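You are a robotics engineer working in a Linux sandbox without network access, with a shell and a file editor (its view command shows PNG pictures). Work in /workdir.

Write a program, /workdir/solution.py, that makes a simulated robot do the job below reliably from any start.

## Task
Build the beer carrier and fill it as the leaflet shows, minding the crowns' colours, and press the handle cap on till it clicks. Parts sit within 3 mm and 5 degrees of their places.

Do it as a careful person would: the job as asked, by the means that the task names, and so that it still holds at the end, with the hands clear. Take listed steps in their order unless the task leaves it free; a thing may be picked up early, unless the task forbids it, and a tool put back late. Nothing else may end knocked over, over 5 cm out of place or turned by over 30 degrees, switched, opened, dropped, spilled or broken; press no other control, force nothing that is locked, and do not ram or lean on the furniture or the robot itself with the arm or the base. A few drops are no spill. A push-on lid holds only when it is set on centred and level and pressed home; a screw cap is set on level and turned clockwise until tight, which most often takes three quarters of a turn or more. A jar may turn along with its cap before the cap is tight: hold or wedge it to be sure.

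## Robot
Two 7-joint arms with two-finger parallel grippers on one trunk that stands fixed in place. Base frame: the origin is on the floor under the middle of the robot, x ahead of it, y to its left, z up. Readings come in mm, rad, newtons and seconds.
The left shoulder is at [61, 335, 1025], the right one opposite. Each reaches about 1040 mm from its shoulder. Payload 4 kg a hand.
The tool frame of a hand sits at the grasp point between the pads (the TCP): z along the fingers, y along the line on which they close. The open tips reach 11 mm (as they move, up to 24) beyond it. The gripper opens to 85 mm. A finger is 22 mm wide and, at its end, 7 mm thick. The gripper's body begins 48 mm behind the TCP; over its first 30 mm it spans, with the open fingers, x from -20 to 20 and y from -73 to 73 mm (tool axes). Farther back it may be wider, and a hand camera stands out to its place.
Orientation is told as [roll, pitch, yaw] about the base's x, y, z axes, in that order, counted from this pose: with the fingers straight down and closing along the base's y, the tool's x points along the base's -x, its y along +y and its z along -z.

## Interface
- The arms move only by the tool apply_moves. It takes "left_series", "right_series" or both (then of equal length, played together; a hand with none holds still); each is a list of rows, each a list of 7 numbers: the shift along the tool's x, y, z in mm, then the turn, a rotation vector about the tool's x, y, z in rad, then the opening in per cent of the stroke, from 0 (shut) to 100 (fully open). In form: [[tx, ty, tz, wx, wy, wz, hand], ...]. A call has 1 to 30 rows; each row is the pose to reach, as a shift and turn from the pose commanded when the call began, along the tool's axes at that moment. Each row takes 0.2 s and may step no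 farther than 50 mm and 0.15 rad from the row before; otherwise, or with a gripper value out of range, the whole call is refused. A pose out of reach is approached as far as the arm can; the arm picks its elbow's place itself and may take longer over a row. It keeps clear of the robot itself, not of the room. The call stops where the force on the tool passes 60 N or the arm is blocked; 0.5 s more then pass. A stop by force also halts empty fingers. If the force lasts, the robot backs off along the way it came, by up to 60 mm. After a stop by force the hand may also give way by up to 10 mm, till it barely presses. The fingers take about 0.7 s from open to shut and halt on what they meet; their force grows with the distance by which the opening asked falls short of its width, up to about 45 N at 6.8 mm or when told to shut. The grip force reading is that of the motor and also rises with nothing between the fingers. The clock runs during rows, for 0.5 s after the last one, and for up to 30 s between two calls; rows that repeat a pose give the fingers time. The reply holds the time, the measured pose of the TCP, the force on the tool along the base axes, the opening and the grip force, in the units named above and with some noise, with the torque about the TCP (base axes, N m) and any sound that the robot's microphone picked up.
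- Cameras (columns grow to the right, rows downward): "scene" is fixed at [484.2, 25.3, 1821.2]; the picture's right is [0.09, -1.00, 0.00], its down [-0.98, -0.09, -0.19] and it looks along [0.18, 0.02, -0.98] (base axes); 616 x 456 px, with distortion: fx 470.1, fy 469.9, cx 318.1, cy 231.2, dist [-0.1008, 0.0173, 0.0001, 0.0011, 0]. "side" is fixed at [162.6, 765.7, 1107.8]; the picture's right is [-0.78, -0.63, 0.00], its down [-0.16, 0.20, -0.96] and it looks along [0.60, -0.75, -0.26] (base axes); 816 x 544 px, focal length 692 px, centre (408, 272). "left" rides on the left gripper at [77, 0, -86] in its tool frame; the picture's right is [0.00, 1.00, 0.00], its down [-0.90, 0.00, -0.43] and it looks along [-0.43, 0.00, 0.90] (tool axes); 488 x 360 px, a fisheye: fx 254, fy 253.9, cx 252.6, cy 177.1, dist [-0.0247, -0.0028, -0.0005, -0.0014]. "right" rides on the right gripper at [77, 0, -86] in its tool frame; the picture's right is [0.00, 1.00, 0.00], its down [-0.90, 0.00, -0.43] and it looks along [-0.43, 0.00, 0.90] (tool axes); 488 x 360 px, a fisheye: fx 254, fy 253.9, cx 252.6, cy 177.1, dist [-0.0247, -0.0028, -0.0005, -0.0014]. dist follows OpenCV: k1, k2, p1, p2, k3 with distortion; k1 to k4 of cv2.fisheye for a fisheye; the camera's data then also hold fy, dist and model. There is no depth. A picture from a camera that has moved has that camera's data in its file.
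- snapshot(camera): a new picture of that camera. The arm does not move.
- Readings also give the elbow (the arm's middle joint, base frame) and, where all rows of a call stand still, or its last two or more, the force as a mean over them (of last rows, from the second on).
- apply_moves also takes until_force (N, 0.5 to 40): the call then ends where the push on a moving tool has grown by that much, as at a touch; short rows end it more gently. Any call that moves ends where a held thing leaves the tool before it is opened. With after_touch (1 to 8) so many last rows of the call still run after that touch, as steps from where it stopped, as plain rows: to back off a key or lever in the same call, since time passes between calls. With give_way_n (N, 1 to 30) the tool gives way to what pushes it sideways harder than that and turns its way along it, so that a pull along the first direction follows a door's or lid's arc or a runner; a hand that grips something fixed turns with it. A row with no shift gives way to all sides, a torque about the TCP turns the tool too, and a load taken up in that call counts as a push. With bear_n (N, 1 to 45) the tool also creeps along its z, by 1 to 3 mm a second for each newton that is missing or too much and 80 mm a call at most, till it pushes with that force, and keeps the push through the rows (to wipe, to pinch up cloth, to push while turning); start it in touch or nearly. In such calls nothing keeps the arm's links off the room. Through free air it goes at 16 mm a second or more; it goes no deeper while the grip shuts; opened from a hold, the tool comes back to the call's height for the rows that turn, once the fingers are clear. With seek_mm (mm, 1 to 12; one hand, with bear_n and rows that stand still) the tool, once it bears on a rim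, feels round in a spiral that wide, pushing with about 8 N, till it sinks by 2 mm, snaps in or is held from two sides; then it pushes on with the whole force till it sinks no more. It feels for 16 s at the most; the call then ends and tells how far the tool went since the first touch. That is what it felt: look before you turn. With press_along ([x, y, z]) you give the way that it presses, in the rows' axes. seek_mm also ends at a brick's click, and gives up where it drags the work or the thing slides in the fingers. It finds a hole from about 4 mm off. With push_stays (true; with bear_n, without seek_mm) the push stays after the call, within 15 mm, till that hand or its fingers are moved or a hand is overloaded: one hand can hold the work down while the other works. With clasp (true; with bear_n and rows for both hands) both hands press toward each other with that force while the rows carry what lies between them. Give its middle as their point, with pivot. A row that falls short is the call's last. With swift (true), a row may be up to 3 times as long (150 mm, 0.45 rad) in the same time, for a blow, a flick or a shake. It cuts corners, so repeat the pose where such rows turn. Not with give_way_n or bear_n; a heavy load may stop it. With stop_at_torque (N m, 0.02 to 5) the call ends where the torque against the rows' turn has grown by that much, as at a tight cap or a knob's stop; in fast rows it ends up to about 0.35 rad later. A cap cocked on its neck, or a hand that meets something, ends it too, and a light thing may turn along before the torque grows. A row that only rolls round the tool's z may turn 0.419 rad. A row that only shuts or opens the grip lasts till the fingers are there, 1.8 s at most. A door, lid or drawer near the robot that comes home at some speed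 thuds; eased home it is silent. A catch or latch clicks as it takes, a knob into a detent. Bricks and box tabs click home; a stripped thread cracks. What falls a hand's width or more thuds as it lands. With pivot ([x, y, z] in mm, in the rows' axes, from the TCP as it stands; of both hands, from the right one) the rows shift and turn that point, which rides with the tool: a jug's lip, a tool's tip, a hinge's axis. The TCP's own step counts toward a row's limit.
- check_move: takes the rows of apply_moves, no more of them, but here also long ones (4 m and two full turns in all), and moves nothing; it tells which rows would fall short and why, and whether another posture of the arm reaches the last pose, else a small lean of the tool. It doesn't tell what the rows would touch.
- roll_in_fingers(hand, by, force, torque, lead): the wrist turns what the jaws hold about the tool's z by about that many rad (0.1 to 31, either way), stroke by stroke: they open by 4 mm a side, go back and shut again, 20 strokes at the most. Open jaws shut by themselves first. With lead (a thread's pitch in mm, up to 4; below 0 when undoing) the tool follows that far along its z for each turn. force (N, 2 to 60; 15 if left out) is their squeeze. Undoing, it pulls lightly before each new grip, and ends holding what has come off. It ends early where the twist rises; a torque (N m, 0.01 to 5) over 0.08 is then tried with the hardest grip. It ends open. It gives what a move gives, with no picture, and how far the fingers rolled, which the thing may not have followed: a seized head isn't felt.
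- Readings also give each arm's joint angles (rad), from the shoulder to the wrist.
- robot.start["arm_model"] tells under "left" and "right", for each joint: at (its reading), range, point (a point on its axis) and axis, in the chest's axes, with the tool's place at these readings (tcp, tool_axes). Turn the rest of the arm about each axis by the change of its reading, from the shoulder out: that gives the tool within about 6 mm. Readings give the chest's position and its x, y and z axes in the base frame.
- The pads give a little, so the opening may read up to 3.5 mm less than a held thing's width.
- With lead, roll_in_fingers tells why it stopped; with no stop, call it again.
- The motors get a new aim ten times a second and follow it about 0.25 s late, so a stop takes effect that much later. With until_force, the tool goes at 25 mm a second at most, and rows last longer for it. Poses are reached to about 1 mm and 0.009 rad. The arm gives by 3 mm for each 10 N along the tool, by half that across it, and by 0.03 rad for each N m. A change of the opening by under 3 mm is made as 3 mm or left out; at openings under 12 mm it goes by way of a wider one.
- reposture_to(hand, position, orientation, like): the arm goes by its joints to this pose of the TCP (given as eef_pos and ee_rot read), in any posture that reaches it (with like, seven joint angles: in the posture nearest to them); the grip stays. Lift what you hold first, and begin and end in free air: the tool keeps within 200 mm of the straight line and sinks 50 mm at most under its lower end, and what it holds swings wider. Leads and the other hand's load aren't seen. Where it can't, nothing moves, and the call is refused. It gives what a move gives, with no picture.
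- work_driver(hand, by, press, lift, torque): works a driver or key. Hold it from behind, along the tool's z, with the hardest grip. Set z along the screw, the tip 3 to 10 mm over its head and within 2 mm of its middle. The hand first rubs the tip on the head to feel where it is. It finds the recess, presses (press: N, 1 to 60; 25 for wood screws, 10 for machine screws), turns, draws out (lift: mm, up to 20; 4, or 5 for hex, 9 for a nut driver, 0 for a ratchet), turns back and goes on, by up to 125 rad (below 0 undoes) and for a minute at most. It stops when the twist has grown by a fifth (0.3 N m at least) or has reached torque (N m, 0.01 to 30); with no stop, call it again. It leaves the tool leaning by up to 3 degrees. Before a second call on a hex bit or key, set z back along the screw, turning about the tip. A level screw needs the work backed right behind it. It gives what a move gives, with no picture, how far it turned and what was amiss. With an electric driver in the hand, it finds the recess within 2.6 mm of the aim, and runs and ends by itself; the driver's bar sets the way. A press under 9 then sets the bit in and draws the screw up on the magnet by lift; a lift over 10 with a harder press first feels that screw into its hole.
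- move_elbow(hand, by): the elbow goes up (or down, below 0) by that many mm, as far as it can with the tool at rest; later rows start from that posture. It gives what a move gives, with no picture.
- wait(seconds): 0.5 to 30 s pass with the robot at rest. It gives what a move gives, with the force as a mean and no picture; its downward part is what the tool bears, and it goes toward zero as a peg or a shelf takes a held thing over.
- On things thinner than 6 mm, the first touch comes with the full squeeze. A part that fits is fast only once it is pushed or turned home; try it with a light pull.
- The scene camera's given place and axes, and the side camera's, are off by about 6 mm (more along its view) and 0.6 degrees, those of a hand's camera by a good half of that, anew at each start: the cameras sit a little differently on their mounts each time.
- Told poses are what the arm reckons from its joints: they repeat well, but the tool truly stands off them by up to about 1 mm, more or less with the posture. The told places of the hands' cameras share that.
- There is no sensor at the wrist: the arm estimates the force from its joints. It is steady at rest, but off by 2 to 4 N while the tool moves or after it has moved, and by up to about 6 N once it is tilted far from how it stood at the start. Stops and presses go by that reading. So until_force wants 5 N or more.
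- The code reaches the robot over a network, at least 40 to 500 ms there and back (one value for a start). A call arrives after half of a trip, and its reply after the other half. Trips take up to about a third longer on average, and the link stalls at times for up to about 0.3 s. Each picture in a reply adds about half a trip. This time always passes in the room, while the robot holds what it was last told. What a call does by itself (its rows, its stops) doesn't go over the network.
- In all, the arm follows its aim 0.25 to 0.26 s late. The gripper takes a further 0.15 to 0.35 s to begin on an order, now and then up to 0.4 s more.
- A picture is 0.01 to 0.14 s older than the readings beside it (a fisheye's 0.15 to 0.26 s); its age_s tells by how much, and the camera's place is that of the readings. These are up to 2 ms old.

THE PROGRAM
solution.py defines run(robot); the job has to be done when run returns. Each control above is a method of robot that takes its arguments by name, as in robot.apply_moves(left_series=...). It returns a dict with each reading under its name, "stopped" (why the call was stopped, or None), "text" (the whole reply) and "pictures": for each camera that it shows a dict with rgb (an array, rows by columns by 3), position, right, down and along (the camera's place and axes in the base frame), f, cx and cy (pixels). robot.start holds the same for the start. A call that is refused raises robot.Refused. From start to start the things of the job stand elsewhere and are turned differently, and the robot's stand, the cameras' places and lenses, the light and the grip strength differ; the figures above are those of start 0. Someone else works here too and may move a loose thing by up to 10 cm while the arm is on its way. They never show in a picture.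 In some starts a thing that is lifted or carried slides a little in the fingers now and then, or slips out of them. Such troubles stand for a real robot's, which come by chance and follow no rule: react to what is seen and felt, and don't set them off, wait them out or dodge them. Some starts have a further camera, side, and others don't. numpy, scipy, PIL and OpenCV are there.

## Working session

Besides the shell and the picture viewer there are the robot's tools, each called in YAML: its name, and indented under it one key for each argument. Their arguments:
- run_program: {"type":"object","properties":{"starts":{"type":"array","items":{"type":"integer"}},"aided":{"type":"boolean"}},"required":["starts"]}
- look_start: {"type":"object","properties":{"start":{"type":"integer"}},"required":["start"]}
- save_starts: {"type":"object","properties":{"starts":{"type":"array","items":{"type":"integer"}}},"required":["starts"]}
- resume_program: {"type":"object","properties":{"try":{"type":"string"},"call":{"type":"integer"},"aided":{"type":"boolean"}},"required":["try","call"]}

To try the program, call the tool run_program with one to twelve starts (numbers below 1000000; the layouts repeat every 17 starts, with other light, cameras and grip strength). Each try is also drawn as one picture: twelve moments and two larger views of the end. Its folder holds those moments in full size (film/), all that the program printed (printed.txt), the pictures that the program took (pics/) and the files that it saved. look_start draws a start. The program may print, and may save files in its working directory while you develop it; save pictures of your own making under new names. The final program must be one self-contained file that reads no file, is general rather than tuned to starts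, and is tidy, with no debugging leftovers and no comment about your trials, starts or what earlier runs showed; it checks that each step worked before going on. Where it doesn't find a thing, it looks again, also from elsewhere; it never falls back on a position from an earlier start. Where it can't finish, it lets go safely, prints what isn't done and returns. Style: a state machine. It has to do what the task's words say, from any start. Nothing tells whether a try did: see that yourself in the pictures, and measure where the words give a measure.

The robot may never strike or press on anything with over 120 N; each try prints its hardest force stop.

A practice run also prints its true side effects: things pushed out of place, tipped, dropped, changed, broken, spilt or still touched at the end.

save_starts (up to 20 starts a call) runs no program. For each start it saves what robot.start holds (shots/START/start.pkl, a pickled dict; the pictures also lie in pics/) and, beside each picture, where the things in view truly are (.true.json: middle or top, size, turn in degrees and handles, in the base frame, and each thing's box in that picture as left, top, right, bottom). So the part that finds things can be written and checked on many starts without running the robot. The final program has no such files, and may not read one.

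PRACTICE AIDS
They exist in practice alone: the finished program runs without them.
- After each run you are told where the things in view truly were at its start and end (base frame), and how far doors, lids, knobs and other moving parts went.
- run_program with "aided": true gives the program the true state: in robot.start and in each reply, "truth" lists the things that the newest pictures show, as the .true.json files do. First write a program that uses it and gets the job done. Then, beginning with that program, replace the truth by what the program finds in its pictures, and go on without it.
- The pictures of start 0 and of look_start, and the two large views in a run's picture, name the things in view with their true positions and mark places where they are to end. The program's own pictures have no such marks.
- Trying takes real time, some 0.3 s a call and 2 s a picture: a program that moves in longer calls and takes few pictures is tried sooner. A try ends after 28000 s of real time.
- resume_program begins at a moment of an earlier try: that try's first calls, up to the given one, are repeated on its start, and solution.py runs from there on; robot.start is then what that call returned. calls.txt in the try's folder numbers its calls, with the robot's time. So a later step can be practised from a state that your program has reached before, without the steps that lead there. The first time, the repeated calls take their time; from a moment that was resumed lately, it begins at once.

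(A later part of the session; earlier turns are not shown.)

```bash
cd /workdir/dev; cat p7_scene.py
```

```text
# ----------------------------------------------------------------------------
# The scene: where the things are, as the hand cameras tell
# ----------------------------------------------------------------------------

SURE, PLAIN = 0.55, 0.92
REACHES = (3.0, 7.0, 16.0)

# How a part may have come to rest: on one of its sides, or leaning on something.
RESTING = [np.eye(4), turn("x", 90), turn("x", 180), turn("y", 90)]
LEANING = [turn("x", roll) for roll in (30, 60, 120, 150)] + [
    turn("y", pitch) @ turn("x", roll) for pitch in (-50, -25, 25, 50) for roll in (0, 90)]
LEVELS, ALOFT = (0, TRAY_TOP, FLOOR_TOP), (5, 35, 70, 100)


class Memory:
    """Where some things and views were at a moment."""

    def __init__(self, things, views=()):
        self.things = [(thing, thing.pose, thing.seat) for thing in things]
        self.views = [(view, view.pose) for view in views]

    def restore(self):
        for thing, place, seat in self.things:
            thing.pose, thing.seat = place, seat
        for view, place in self.views:
            view.pose = place


class Scene:
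    """The kit on its rack and mat, and the carrier as it grows on its floor."""

    def __init__(self, rig):
        self.rig = rig
        self.table, self.leaflet = Thing("table", TABLE), Thing("leaflet", LEAFLET, shift(890, 20, TABLE_Z))
        self.floor, self.rack, self.mat = Part(FLOORS), Thing("rack", RACK), Thing("mat", MAT)
        boards = (PANELS, PANELS, RAILS, RAILS, LONG_DIVIDERS, CROSS_DIVIDERS, CROSS_DIVIDERS)
        self.parts = [Part(kind, self.rack, shift(0, y, TRAY_TOP), IN_HOLDER) for kind, y in zip(boards, RACK_ROWS)]
        self.parts += [Part(PEGS, self.mat, shift(PEG_COLUMN, y, TRAY_TOP), IN_HOLDER) for y in PEG_ROWS]
        self.parts += [Part(BOTTLES, self.mat, shift(x, y, TRAY_TOP), STANDING) for x in (20.5, 108.5) for y in (89.3, -0.8, -91)]
        self.parts += [Part(HANDLES, self.mat, upright((-129, 100.3, 29.5), -90), (2, 1, 1, 0.001, 0.005, 0.005)),
                       Part(CAPS, self.mat, shift(-69, -106, TRAY_TOP), STANDING)]
        self.bases = [self.floor, self.rack, self.mat]
        self.things = self.bases + self.parts
        self.calibrated = False
        rig.things = [self.table, Thing("things not yet seen", Solid([block(550, 1250, -600, 640, 700, 1005)]))]

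    @property
    def missing(self):
        return [part for part in self.parts if part.last_seen is not None]

    @property
    def obstacles(self):
        """All that the arms keep clear of; a missing part may stand right under where it was last."""
        ghosts = [Thing(part.name, part.solid, shift(z=TABLE_Z + 8 - part.lowest(part.last_seen)) @ part.last_seen)
                  for part in self.missing]
        return [self.table, self.leaflet] + self.things + ghosts

    def match(self, views, things):
        return agreement(views, things, self.things)[0]

    def settle(self, views, bases, pinned=False):
        """Fit the bases with their riders to the nearest edges in the views, as the first view's arm reckons."""
        plays = [LEAD_PLAY] + [SECOND_PLAY] * len(views) if self.calibrated else [MOUNT_PLAY] * len(views)
        refine(views, list(dict.fromkeys(thing for base in bases for thing in base.family)), self.things,
               {} if pinned else dict(zip(views, plays)), FINE if self.calibrated else COARSE)
        for base in bases:
            base.seat = base.pose if base.anchor is None else inverse(base.anchor.pose) @ base.pose

    def fit(self, views, bases, reaches, trust=1.0):
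        """Fit the first base, line the views up on it, and fit the other bases in them."""
        for view in views:
            view.pose = view.mounted
        self.locate(views, bases[0], reaches, trust)
        for view in views if len(views) > 1 else ():
            self.register(view, views, bases[0])
        for base in bases[1:]:
            self.locate(views, base, reaches, trust, pinned=True)
        self.settle(views, bases)

    def locate(self, views, base, reaches, trust=1.0, pinned=False):
        """Fit the base where it is thought to be, or elsewhere if it fits so much better there as to outweigh the doubt."""
        expected = level(base.pose, shift(z=TABLE_Z)) if base in self.bases else base.pose
        hints, base.hints, outset = base.hints, [], Memory([], views)

        def trial(doubt, place):
            outset.restore()
            base.put(place)
            self.settle(views, [base], pinned)
            return support(views, base.family, self.things) - trust * doubt, Memory(base.family, views)

        trials = [trial(0, expected)]
        if self.match(views, base.family) < PLAIN:
            outset.restore()
            starts = [(expected, reach, min(reach, 13)) for reach in reaches] + [(hint, 4.5, 6) for hint in hints]
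            trials += [trial(*guess) for guess in self.guesses(views, base, starts)]
            max(trials, key=lambda each: each[0])[1].restore()

    def guesses(self, views, base, starts):
        """The likeliest poses with their doubts, sought from starts that are given by pose, reach and doubt."""
        lever = np.clip(0.6 * np.linalg.norm(base.solid.half), 30, 140)
        spans = (base.play >= np.repeat((1.0, 0.02), 3)) / np.repeat((1.0, lever), 3)
        found = []
        for start, reach, doubt in starts:
            base.put(start)
            for place in search(views, base, self.things, reach * spans, 2 if reach > 5 else 1):
                base.put(place)
                found.append((support(views, base.family, self.things) - doubt, doubt, place))
        return [guess[1:] for guess in sorted(found, key=lambda guess: -guess[0])[:3 if base.riders else 6]]

    def register(self, view, views, base):
        """The arms' told poses disagree a little: try shifting a view that does not see the base as the others do."""
        if self.match([view], base.family) < PLAIN:
            outset = Memory(base.family, views)
            trials = [(support(views, base.family, self.things) + 4, outset)]
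            for place in search([view], base, self.things, (6, 6, 5, 0, 0, 0), 2):
                outset.restore()
                if np.linalg.norm((place - base.pose)[:3, 3]) > 1.0:
                    view.pose = base.pose @ inverse(place) @ view.pose
                    self.settle(views, [base])
                    trials.append((support(views, base.family, self.things), Memory(base.family, views)))
            max(trials, key=lambda each: each[0])[1].restore()

    def follow(self, views, *bases, trust=1.0):
        """Bring the bases up to date from the views; raises Lost for one that these don't bear out."""
        before = Memory([thing for base in bases for thing in base.family])
        self.fit(views, bases, REACHES, trust)
        for base in bases:
            if self.match(views, base.family) < SURE:
                before.restore()
                raise Lost(base)

    def confirm(self, view, part, wary):
        """Bring a part up to date, along with its tray; a wary look doubts a tray that fits only fairly."""
        bases = [part.anchor, part] if part.anchor in self.bases else [part]
        before = Memory(bases[0].family)
        part.hints = [part.pose @ shift(x=along) for along in (-40, -32, -24, 24, 32, 40) if part.anchor is self.rack]
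        self.fit([view], bases, REACHES)
        share, count = agreement([view], bases[0].family, self.things)
        if wary and len(bases) > 1 and share < 0.8 and count > 200 or self.match([view], [part]) < SURE:
            before.restore()
            raise Lost(bases[0] if wary and share < 0.8 else part)

    def find(self, view, base, stances, corners):
        """Search a rectangle of the table for a thing with its riders; tells whether it is there."""
        before, results = base.pose, []
        base.rest_on(None, before, LOOSE)
        for place in sweep([view], base, stances, corners, 6, 4):
            base.put(place)
            self.fit([view], [base], (7.0,))
            results.append((self.match([view], base.family), base.pose))
        share, place = max(results, key=lambda result: result[0])
        base.put(place if share > 0.65 else before)
        if share > 0.65:
            self.fit([view], [base], (2.0,))
        return share > 0.65

    def retrieve(self, views, part, corners):
        """Search a rectangle for a part that may lie anyhow; tells whether it is there.

        A small part is first sought lying flat in all views at once; then the first view leads, at any height or slant."""
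        others = [thing for thing in self.things if thing is not part]
        bare, trials = [unexplained(view, others) for view in views], []
        about_centre = [shift(*part.solid.centre) @ turn(axis, 180) @ shift(*-part.solid.centre) for axis in "xy"]
        body = np.vstack([part.solid.skin, (*part.solid.centre, -part.solid.distance(part.solid.centre[None])[0])])
        rounds = [(bare, RESTING, LEVELS, 0.92), (bare[:1], RESTING, ALOFT, 0.8), (bare[:1], LEANING, ALOFT, 0.6)]
        for lookouts, tumbles, heights, least in rounds if part.kind in (PEGS, CAPS) else rounds[1:]:
            rough = [part.last_seen] + sweep(lookouts, part, self.stances(part.solid, tumbles, heights), corners, 5, 60)
            for place in distinct(part.solid, [polish(bare, part, place) for place in rough], 8):
                for flip in [np.eye(4)] + about_centre:
                    part.set_down(place @ flip, TUMBLED)
                    refine(views, [part], self.things, {}, COARSE)
                    rests = -5 < crowding(others + [self.table], placed(body, [part.pose])) < 8
                    if rests and not abs(self.redness(views, part) - part.redness) > 0.1 + 0.35 * abs(part.redness):
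                        trials.append((support(bare, [part], self.things), self.match(views, [part]), part.pose))
            backing, share, place = max(trials, key=lambda trial: trial[0], default=(0, 0, None))
            if backing > 10 and share > least:
                part.set_down(place, TUMBLED)
                self.settle(views, [part] + self.bases)
                height = part.lowest(part.pose) - TABLE_Z
                part.set_down(shift(z=-height * (height < 3)) @ part.pose)
                part.last_seen = None
                return True
        part.set_down(OUT_OF_SIGHT)
        return False

    @staticmethod
    def stances(solid, tumbles, heights):
        """Poses over the origin at which a tumbled solid may lie, on the table or above it."""
        for tumble in tumbles:
            standing = solid.standing(tumble)
            radius = np.linalg.norm(apply(standing, solid.skin[:, :3])[:, :2], axis=1).max()
            for height, yaw in itertools.product(heights, np.linspace(0, 360, math.ceil(0.9 * radius), endpoint=False)):
                yield upright((0, 0, TABLE_Z + height), yaw) @ standing

    def calibrate(self, views, things):
        """Fit how the cameras sit on the hands along with the things, starting from the views as they lie."""
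        refine(views, things, self.things, dict.fromkeys(views, ARM_PLAY), COARSE, [arm.mount for arm in self.rig.arms])

    def adopt(self, views):
        """Fit the cameras' mounts and all things for good, and expect the things as they are seen."""
        self.calibrated = True
        for tray in (self.rack, self.mat):
            self.locate(views, tray, (10.0,), pinned=True)
        self.calibrate(views, self.things)
        for thing in self.things:
            thing.seat = thing.pose if thing.anchor is None else level(inverse(thing.anchor.pose) @ thing.pose, thing.seat)
        for part in self.parts:
            part.redness = self.redness(views, part) if part.kind in (PEGS, CAPS) else math.nan

    def colours_at(self, view, points, spare=None):
        """The colours at those of the points that nothing hides, unless it is the spare thing."""
        pixels = view.project(points)
        hidden = np.any([thing.blocks(points, view.pose[:3, 3]) for thing in view.hands + self.things if thing is not spare], 0)
        return view.colours(pixels[None])[0][view.shows(pixels) & ~hidden]

    def redness(self, views, part):
        """How much more red than green the part shows, from -1 to 1; not a number if it is hidden."""
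        points = (apply(part.pose, part.solid.skin[:, :3]) + part.centre) / 2
        red, green, _ = np.vstack([self.colours_at(view, points, part) for view in views]).T
        return np.median((red - green) / (red + green + 1)) if len(red) else math.nan

    def crown_colour(self, views, bottle):
        """Read from the top or the skirt of the crown, in the view where glare pales it least."""
        top = np.c_[np.vstack([circle(8, corners=8), circle(3, corners=4)]), np.full(12, 170.5)]
        skirt = np.c_[circle(14.8, corners=24), np.full(24, 166.0)]
        colours = []
        for view, (points, normals) in itertools.product(views, ((top, UP), (skirt, unit(skirt * (1, 1, 0))))):
            points = apply(bottle.pose, points)
            facing = (unit(view.pose[:3, 3] - points) * (normals @ bottle.pose[:3, :3].T)).sum(1) > 0.4
            if facing.any() and len(seen := self.colours_at(view, points[facing])) >= 4:
                colours.append(np.median(seen, 0))
        if not colours:
            return None
        red, green, blue = max(colours, key=lambda colour: colour[0] - colour[2])
        if red - blue < 60:
            return "black"
        return "yellow" if green - blue > 0.45 * (red - blue) else "red"


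def level(place, like):
    """The pose at the height and slant of another."""
    return upright((*place[:2, 3], like[2, 3]), heading(place @ inverse(like))) @ pose(rotation=like[:3, :3])
```

View /workdir/v/a.png

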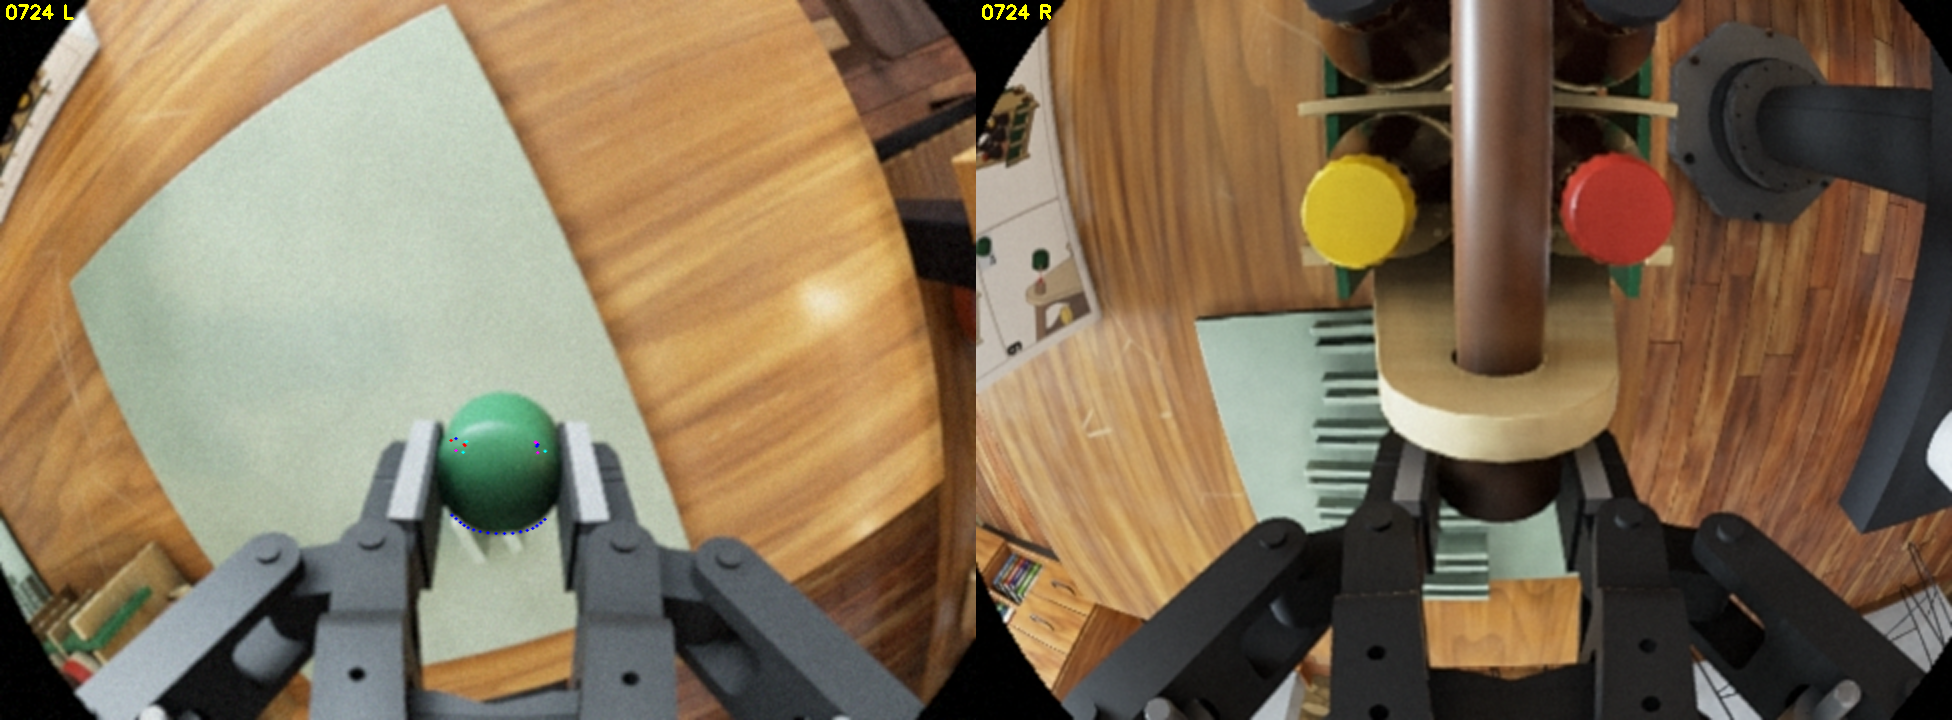

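```bash
cd /workdir/dev; cat rv.py; OMP_NUM_THREADS=1 python rv.py 024_start117:0712 2>&1 | tail -5
```

```text
"""python rv.py run tag...: redo a search for a dropped part and draw crops round the truth or the result"""
from harness import *
import glob
ims=[]
for a in sys.argv[1:]:
    run,tag=a.split(':'); f=glob.glob(f'/workdir/runs/{run}/fit/R{int(tag):04d}_*.pkl')[0]
    sc,views,part,corners=load(f); last=apply(part.last_seen,part.solid.centre); t=time.process_time()
    r=sc.retrieve(views,part,corners); print(a,part.name,r,part.centre,show(part.pose),'%.2f/%d'%agreement(views,[part],sc.things),f'cpu {time.process_time()-t:.0f}')
    c=part.centre if r else last*(1,1,0)+(0,0,765)
    for v in views:
        R=max(45,1.3*np.linalg.norm(part.solid.half)*254/np.linalg.norm(c-v.pose[:3,3])); s=min(200/R,5)
        im=np.pad(draw(v,[part],sc.things,s),((500,500),(500,500),(0,0))); x,y=(v.project(c)*s+500).astype(int)
        ims.append(im[y-200:y+200,x-200:x+200])
sheet(ims,'/workdir/v/a.png',3)
024_start117:0712 cap True [ 704.73 -367.59  755.1 ] [ 715.08 -371.65  754.32] rpy [  85.64   23.37 -113.17] 0.80/132 cpu 62
```

```bash
cd /workdir/dev; cat p4_fitting.py
```

```text
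# ----------------------------------------------------------------------------
# Fitting solids to the edges in pictures
# ----------------------------------------------------------------------------

PROFILE_STEP = 0.5
MOUNT_PLAY = (3.0, 3.0, 6.0, 0.006, 0.006, 0.006)
FOOTING_PLAY = (2.2, 2.2, 2.2, 0, 0, 0)
ARM_PLAY = (0.6, 0.6, 0.6, 0.001, 0.001, 0.001)
LEAD_PLAY = (0.4, 0.4, 0.4, 0.0015, 0.0015, 0.0015)
SECOND_PLAY = (2.0, 2.0, 2.0, 0.003, 0.003, 0.003)
FINE, COARSE = (2.0, 1.2, 0.8), (3.0, 2.0, 1.2, 0.8)


def visible_edges(view, thing, scenery):
    """The thing's edge samples that the view shows, and which of them are on its outline."""
    rows, eye = thing.solid.edges, view.pose[:3, 3]
    sight = unit(apply(inverse(thing.pose), eye) - rows[:, :3])
    faces = np.c_[(sight * rows[:, 6:9]).sum(1), (sight * rows[:, 9:12]).sum(1)] > 0
    outline = faces[:, 0] != faces[:, 1]
    seen = outline | (faces[:, 0] & (rows[:, 12] > 0))
    rows, outline, sight = rows[seen], outline[seen], sight[seen]
    seen = view.shows(view.project(apply(thing.pose, rows[:, :3])))
    lifted = apply(thing.pose, rows[:, :3] + 0.15 * (rows[:, 6:9] + rows[:, 9:12]) + 0.3 * sight)
    for other in [thing] + [t for t in scenery if t is not thing]:
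        if seen.any():
            seen[seen] = ~other.blocks(lifted[seen], eye)
    return rows[seen], outline[seen]


class EdgeMatch:
    """The visible edge samples of one thing in one view, with the picture's contrast across them."""

    def __init__(self, view, thing, scenery):
        self.view, self.thing = view, thing
        rows, outline = visible_edges(view, thing, view.hands + scenery)
        pixels = view.project(apply(thing.pose, rows[:, :3]))
        along = view.project(apply(thing.pose, rows[:, :3] + 0.5 * rows[:, 3:6])) - pixels
        keep = np.linalg.norm(along, axis=1) > 0.06
        along = unit(along)
        normal = np.c_[-along[:, 1], along[:, 0]]
        keep &= ~self.crowded(pixels, along, normal, outline)
        self.local, self.pixels, self.along, self.normal = rows[keep, :3], pixels[keep], along[keep], normal[keep]
        self.outline, self.count = outline[keep], int(keep.sum())

    @staticmethod
    def crowded(pixels, along, normal, outline):
        """Samples so close beside a parallel edge that the two blur into one."""
        across = np.abs(normal @ pixels.T - (normal * pixels).sum(1)[:, None])
        beside = (np.abs(along @ pixels.T - (along * pixels).sum(1)[:, None]) < 4) & (np.abs(along @ along.T) > 0.95)
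        differs = outline[None] != outline[:, None]
        return (beside & (across < 2.5) & (across > 0.6) & (differs | (across > 1.2))).any(1)

    def read_profiles(self, reach):
        """Edges are placed in linear light, where blur does not shift them, and rated as they look."""
        self.steps = np.arange(-reach, reach + 0.01, PROFILE_STEP)
        wide = np.arange(-reach - 1, reach + 1.01, PROFILE_STEP)
        line = self.pixels[:, None] + wide[:, None] * self.normal[:, None]
        light = np.maximum(sum(self.view.light(line + s * self.along[:, None]) for s in (-1.2, 0, 1.2)) / 3, 0)
        colour = 255 * light ** (1 / GAMMA)
        size, look = (np.linalg.norm(c[:, 4:] - c[:, :-4] + c[:, 3:-1] - c[:, 1:-3], axis=-1) / 3
                      for c in (light, colour))
        look = look * np.sqrt(130 / (colour[:, 2:-2].mean(-1) + 30))
        nearby = cv2.dilate(look.astype(np.float32), np.ones((1, 11), np.uint8))[:, 1:-1]
        before, here, after, look = size[:, :-2], size[:, 1:-1], size[:, 2:], look[:, 1:-1]
        peak = (here >= before) & (here > after) & (look > 3.0) & (look > 0.4 * nearby)
        bend = np.minimum(before - 2 * here + after, -1e-9)
        self.places = self.steps[1:-1] + PROFILE_STEP * np.clip((before - after) / (2 * bend), -0.5, 0.5)
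        self.strength = peak * look ** 2 / (look ** 2 + 9.0 ** 2)
        return self

    def slopes(self):
        """Normal offsets at the present poses, and their change with the thing's and the camera's pose."""
        to_camera = inverse(self.view.pose) @ self.thing.pose
        local = apply(to_camera, self.local)
        pixels = self.view.pixels(local)
        moved = self.view.pixels(local[:, None] + 0.05 * np.eye(3))
        by_camera = ((moved - pixels[:, None]) * self.normal[:, None]).sum(-1) / 0.05
        by_thing = by_camera @ to_camera[:3, :3]
        return (((pixels - self.pixels) * self.normal).sum(1),
                np.c_[by_thing, np.cross(self.local, by_thing)],
                -np.c_[by_camera, np.cross(local, by_camera)])

    def nearest(self, offsets, width):
        """For each sample the miss to the likeliest edge near the offset, and that edge's weight."""
        miss = self.places - offsets[:, None]
        weight = self.strength * np.exp(-0.5 * (miss / width) ** 2)
        best = weight.argmax(1)[:, None]
        return np.take_along_axis(miss, best, 1)[:, 0], np.take_along_axis(weight, best, 1)[:, 0]

    def evidence(self, width):
        """How much each place on the profiles looks like an edge, above that profile's average."""
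        span = int(3 * width / PROFILE_STEP)
        padded = np.pad(self.strength, ((0, 0), (span + 1, span + 1))).astype(np.float32)
        spread = np.max([math.exp(-0.5 * ((i - span) * PROFILE_STEP / width) ** 2) * padded[:, i:i + len(self.steps)]
                         for i in range(2 * span + 1)], 0)
        return spread - spread.mean(1, keepdims=True)


def matches_of(views, things, scenery):
    found = [EdgeMatch(view, thing, scenery) for view in views for thing in things]
    return [match for match in found if match.count >= 4]


def search(views, thing, scenery, spans, keep, width=1.3):
    """The likeliest poses of the thing with its riders on a grid; spans are half ranges at its pivot."""
    spans, frame = np.asarray(spans, float), thing.pose @ thing.pivot
    matches = matches_of(views, thing.family, scenery)
    if not matches:
        return []
    speeds = [m.slopes()[1] @ carried_over(inverse(frame) @ m.thing.pose) * spans for m in matches]
    sizes = np.abs(np.vstack(speeds))
    reach = float(np.clip(np.ceil(np.percentile(sizes.sum(1), 90)) + 3, 5, 60))
    counts = np.ceil(np.percentile(sizes, 90, axis=0) / (1.2 * width))
    while np.prod(2 * counts + 1) > 12000:
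        counts, width = np.ceil(counts * 0.8 - 0.2), width / 0.8
    axes = [np.linspace(-1, 1, 2 * int(n) + 1) if n else np.zeros(1) for n in counts]
    grid = np.stack(np.meshgrid(*axes, indexing="ij"), -1).reshape(-1, 6).astype(np.float32)
    score, stride = np.zeros(len(grid), np.float32), math.ceil(len(sizes) / 900)
    for match, speed in zip(matches, speeds):
        table = np.pad(match.read_profiles(reach).evidence(width)[::stride], ((0, 0), (1, 1)))
        index = grid @ (speed[::stride].T / PROFILE_STEP).astype(np.float32) + (reach / PROFILE_STEP + 1.5)
        score += table[np.arange(len(table)), np.clip(index.astype(np.int32), 0, table.shape[1] - 1)].sum(1)
    score -= 0.03 * score.max() * (grid ** 2).sum(1)
    peaks = []
    while len(peaks) < keep and np.isfinite(score).any():
        peaks.append(grid[score.argmax()] * spans)
        score[(np.abs(grid * spans - peaks[-1]) < np.repeat((2.0, 0.025), 3)).all(1)] = -np.inf
    return [frame @ nudge(peak) @ inverse(thing.pivot) for peak in peaks]


def directions(along):
    """Which of the eight directions of a view's ridges the vectors have."""
    return np.round(np.arctan2(along[:, 1], along[:, 0]) * 8 / np.pi).astype(int) % 8


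def unexplained(view, things):
    """The view without the ridges that the things account for."""
    known = np.zeros(view.ridges.shape, np.uint8)
    for match in matches_of([view], things, things):
        columns, rows = np.round(match.pixels).astype(int).T
        known[directions(match.along), rows, columns] = 1
    known = np.array([cv2.dilate(known[i - 1] | known[i] | known[i - 7], np.ones((5, 5))) for i in range(8)])
    rest = copy.copy(view)
    rest.ridges = np.where(known, np.minimum(view.ridges, 0), view.ridges)
    return rest


def outline_scores(view, things, shifts, turns=np.eye(3)[None]):
    """How well the things' outlines lie on ridges of the view, for each shift and turn about the first thing's centre."""
    points, ahead = [np.zeros((0, 3))], [np.zeros((0, 3))]
    for thing in things:
        rows, outline = visible_edges(view, thing, things)
        points.append(apply(thing.pose, rows[outline, :3]))
        ahead.append(apply(thing.pose, rows[outline, :3] + rows[outline, 3:6]))
    points, ahead, centre = np.vstack(points), np.vstack(ahead), things[0].centre
    stride = max(1, math.ceil(len(points) / 130))
    points, ahead = points[::stride], ahead[::stride]
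    bins = directions(view.project(ahead) - view.project(points))
    pixels = view.project((points - centre) @ turns.transpose(0, 2, 1) + (centre + shifts[:, None]))
    inside = view.shows(pixels)
    columns, rows = np.moveaxis(np.round(pixels).astype(int) * inside[..., None], -1, 0)
    return stride * (view.ridges[bins, rows, columns] * inside).sum(1)


def distinct(solid, peaks, keep):
    """Of the poses in peaks (pairs of score and pose), the best ones that give the solid's box different places."""
    places = np.array([place for _, place in sorted(peaks, key=lambda peak: -peak[0])])
    axes = places[:, :3, :3]
    boxes = np.c_[axes @ solid.centre + places[:, :3, 3], (axes * solid.half @ axes.transpose(0, 2, 1)).reshape(-1, 9)]
    chosen = []
    while len(places) and len(chosen) < keep:
        chosen.append(places[0])
        others = np.abs(boxes - boxes[0]).max(1) > min(11, solid.half.max() / 3)
        places, boxes = places[others], boxes[others]
    return chosen


def sweep(views, thing, stances, corners, step, keep):
    """The likeliest poses of a thing and its riders: each stance is tried all over a level rectangle."""
    peaks = []
    low, high = np.array(corners, float)
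    tiles = np.maximum(np.round((high - low) / 130), 1)
    size = (high - low) / tiles
    shifts = np.stack(np.meshgrid(*[np.arange(-s / 2, s / 2, step) for s in size], [0.0]), -1).reshape(-1, 3)
    for tile, stance in itertools.product(itertools.product(*[range(int(n)) for n in tiles]), stances):
        thing.move_to(shift(*(low + (np.array(tile) + 0.5) * size)) @ stance)
        score = sum(outline_scores(view, thing.family, shifts) for view in views)
        for _ in range(2):
            best = score.argmax()
            peaks.append((score[best], shift(*shifts[best]) @ thing.pose))
            score[np.linalg.norm(shifts - shifts[best], axis=1) < 15] = -np.inf
    return distinct(thing.solid, peaks, keep)


def polish(views, thing, place, count=1500):
    """Score and pose where the outline suits all views best, near a pose that only the first view gave."""
    chance, yaw = np.random.default_rng(0), 4 / thing.solid.half.max()
    for scale in (1.0, 0.6, 0.35, 0.2):
        thing.move_to(place)
        centre, spread = thing.centre, scale * (np.arange(count) > 0)[:, None]
        depths = chance.normal(0, 15, (count, 1)) * unit(centre - views[0].pose[:3, 3])
        shifts = spread * (chance.normal(0, 3, (count, 3)) + depths)
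        turns = Rotation.from_rotvec(spread * chance.normal(0, (0.16, 0.16, yaw), (count, 3))).as_matrix()
        scores = sum(outline_scores(view, [thing], shifts, turns) for view in views)
        best = scores.argmax()
        place = pose(centre + shifts[best], turns[best]) @ shift(*-centre) @ place
    return scores[best], place


class Mount:
    """How a camera sits on its hand, as a change to its told pose; the footing is how far its whole arm is off."""

    def __init__(self, view, tool):
        self.footing = Thing("footing", None).rest_on(None, np.eye(4), FOOTING_PLAY)
        self.roots = {side: inverse(view.told) @ tool @ shift(11.0, 47.0 * side, -26.9) for side in (1, -1)}
        self.sightings = []
        self.read_fingers(view)

    def read_fingers(self, view):
        """Start afresh from the light strips on the open fingers; sightings that no mount explains are left out."""
        sighting = [self.strip_root(view, root, side) for side, root in self.roots.items()]
        if self.explain(sighting) < 18:
            self.sightings.append(sighting)
        self.explain(np.median(self.sightings, 0) if self.sightings else [])

    def explain(self, sighting):
        """Set up and solve the linear equations that a sighting gives for the change; tells how unlikely that is."""
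        slopes, misses = [np.diag(1 / np.array(MOUNT_PLAY))], [np.zeros(6)]
        for root, sight in zip(self.roots.values(), map(unit, sighting)):
            across = (np.eye(3) - np.outer(sight, sight)) / 0.1
            slopes.append(across @ np.c_[np.eye(3), np.cross(np.eye(3), root[:3, 3]).T])
            misses.append(across @ root[:3, 3])
        self.slopes, self.misses = np.vstack(slopes), np.hstack(misses)
        change = np.linalg.lstsq(self.slopes, self.misses, rcond=None)[0]
        self.pose = nudge(change)
        return np.sum((self.slopes @ change - self.misses) ** 2)

    @staticmethod
    def strip_root(view, frame, side):
        """Where a strip seems to begin, in the camera's axes; it should do so at the frame and run along its z."""
        y, z = np.meshgrid(np.arange(-210, 210) / 10, np.arange(-260, 420) / 10)
        points = apply(frame, np.stack([0 * y, side * y, z], -1))
        light = np.maximum(view.light(view.pixels(points)).mean(-1), 0) + 0.002

        def patch(width, length, aside, ahead):
            return np.roll(cv2.blur(light, (width, length)), (-ahead, -aside), (0, 1))

        def rise(profile):
            return np.gradient(cv2.GaussianBlur(profile[None], (0, 0), 3)[0])

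        borders = np.maximum(patch(8, 150, 34, 90), patch(8, 150, -34, 90))
        contrast = np.minimum(patch(30, 150, 0, 90) / borders, patch(14, 20, 10, 20) / patch(14, 20, 10, -20))
        row, column = np.unravel_index((contrast * (np.abs(y) < 17) * (np.abs(z) < 22)).argmax(), y.shape)
        across = rise(light[row + 20:row + 170].mean(0))
        column += (across[column - 36:column].argmax() + across[column:column + 36].argmin() - 36) // 2
        along = rise(light[:, column + 4:column + 18].mean(1))
        return points[row - 25 + along[row - 25:row + 25].argmax(), column].copy()


def refine(views, things, scenery, plays, widths, mounts=()):
    """Least-squares fit to the edges, sought within ever smaller widths (pixels).

    Fitted are the things, each within its play, the views that have a play, and the given mounts."""
    bodies = [*things, *(mount.footing for mount in mounts)]
    slots = {key: 6 * i + np.arange(6) for i, key in enumerate([*bodies, *plays, *mounts])}
    slack = {view: offset(view.mounted, view.pose) for view in plays}

    def observe(slopes, miss, weight):
        slopes = {key: slope for key, slope in slopes.items() if key in slots}
        index = np.concatenate([slots[key] for key in slopes])
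        matrix = np.hstack(list(slopes.values()))
        normal[np.ix_(index, index)] += (matrix.T * weight) @ matrix
        right[index] += (matrix.T * weight) @ miss

    for width in widths:
        matches = [match.read_profiles(math.ceil(2 * width + 2)) for match in matches_of(views, things, scenery)]
        for _ in range(3):
            normal, right = np.zeros((6 * len(slots),) * 2), np.zeros(6 * len(slots))
            for body in bodies:
                observe({body: carried_over(body.pivot), body.anchor: -carried_over(body.seat @ body.pivot)},
                        offset(body.pose @ body.pivot, body.expected @ body.pivot), 1 / np.maximum(body.play, 1e-4) ** 2)
            for view, play in plays.items():
                observe({view: np.eye(6)}, -slack[view], 1 / np.square(play))
            for mount in mounts:
                observe({mount: mount.slopes}, mount.misses - mount.slopes @ offset(np.eye(4), mount.pose), 1.0)
            for match in matches:
                view, (offsets, by_thing, by_camera) = match.view, match.slopes()
                observe({match.thing: by_thing, view: by_camera, view.mount: by_camera,
                         view.mount.footing: by_camera @ carried_over(view.pose)}, *match.nearest(offsets, width))
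            step = np.linalg.solve(normal, right)
            for each in [*bodies, *mounts]:
                each.pose = each.pose @ nudge(step[slots[each]])
            for view in plays:
                slack[view] += step[slots[view]]
                view.pose = view.mounted @ nudge(slack[view])


def agreement(views, things, scenery):
    """The share of the things' visible outline that lies on edges in the pictures, and its length."""
    weights = [m.read_profiles(4).nearest(np.zeros(m.count), 0.9)[1][m.outline] for m in matches_of(views, things, scenery)]
    weights = np.concatenate(weights + [np.zeros(0)])
    return (float(np.mean(weights > 0.25)) if len(weights) else 0.0), len(weights)


def support(views, things, scenery):
    """How many of the things' edge samples lie on edges in the pictures, less a share of those that don't."""
    return sum(m.read_profiles(4).nearest(np.zeros(m.count), 0.7)[1].sum() - 0.4 * m.count
               for m in matches_of(views, things, scenery))
```

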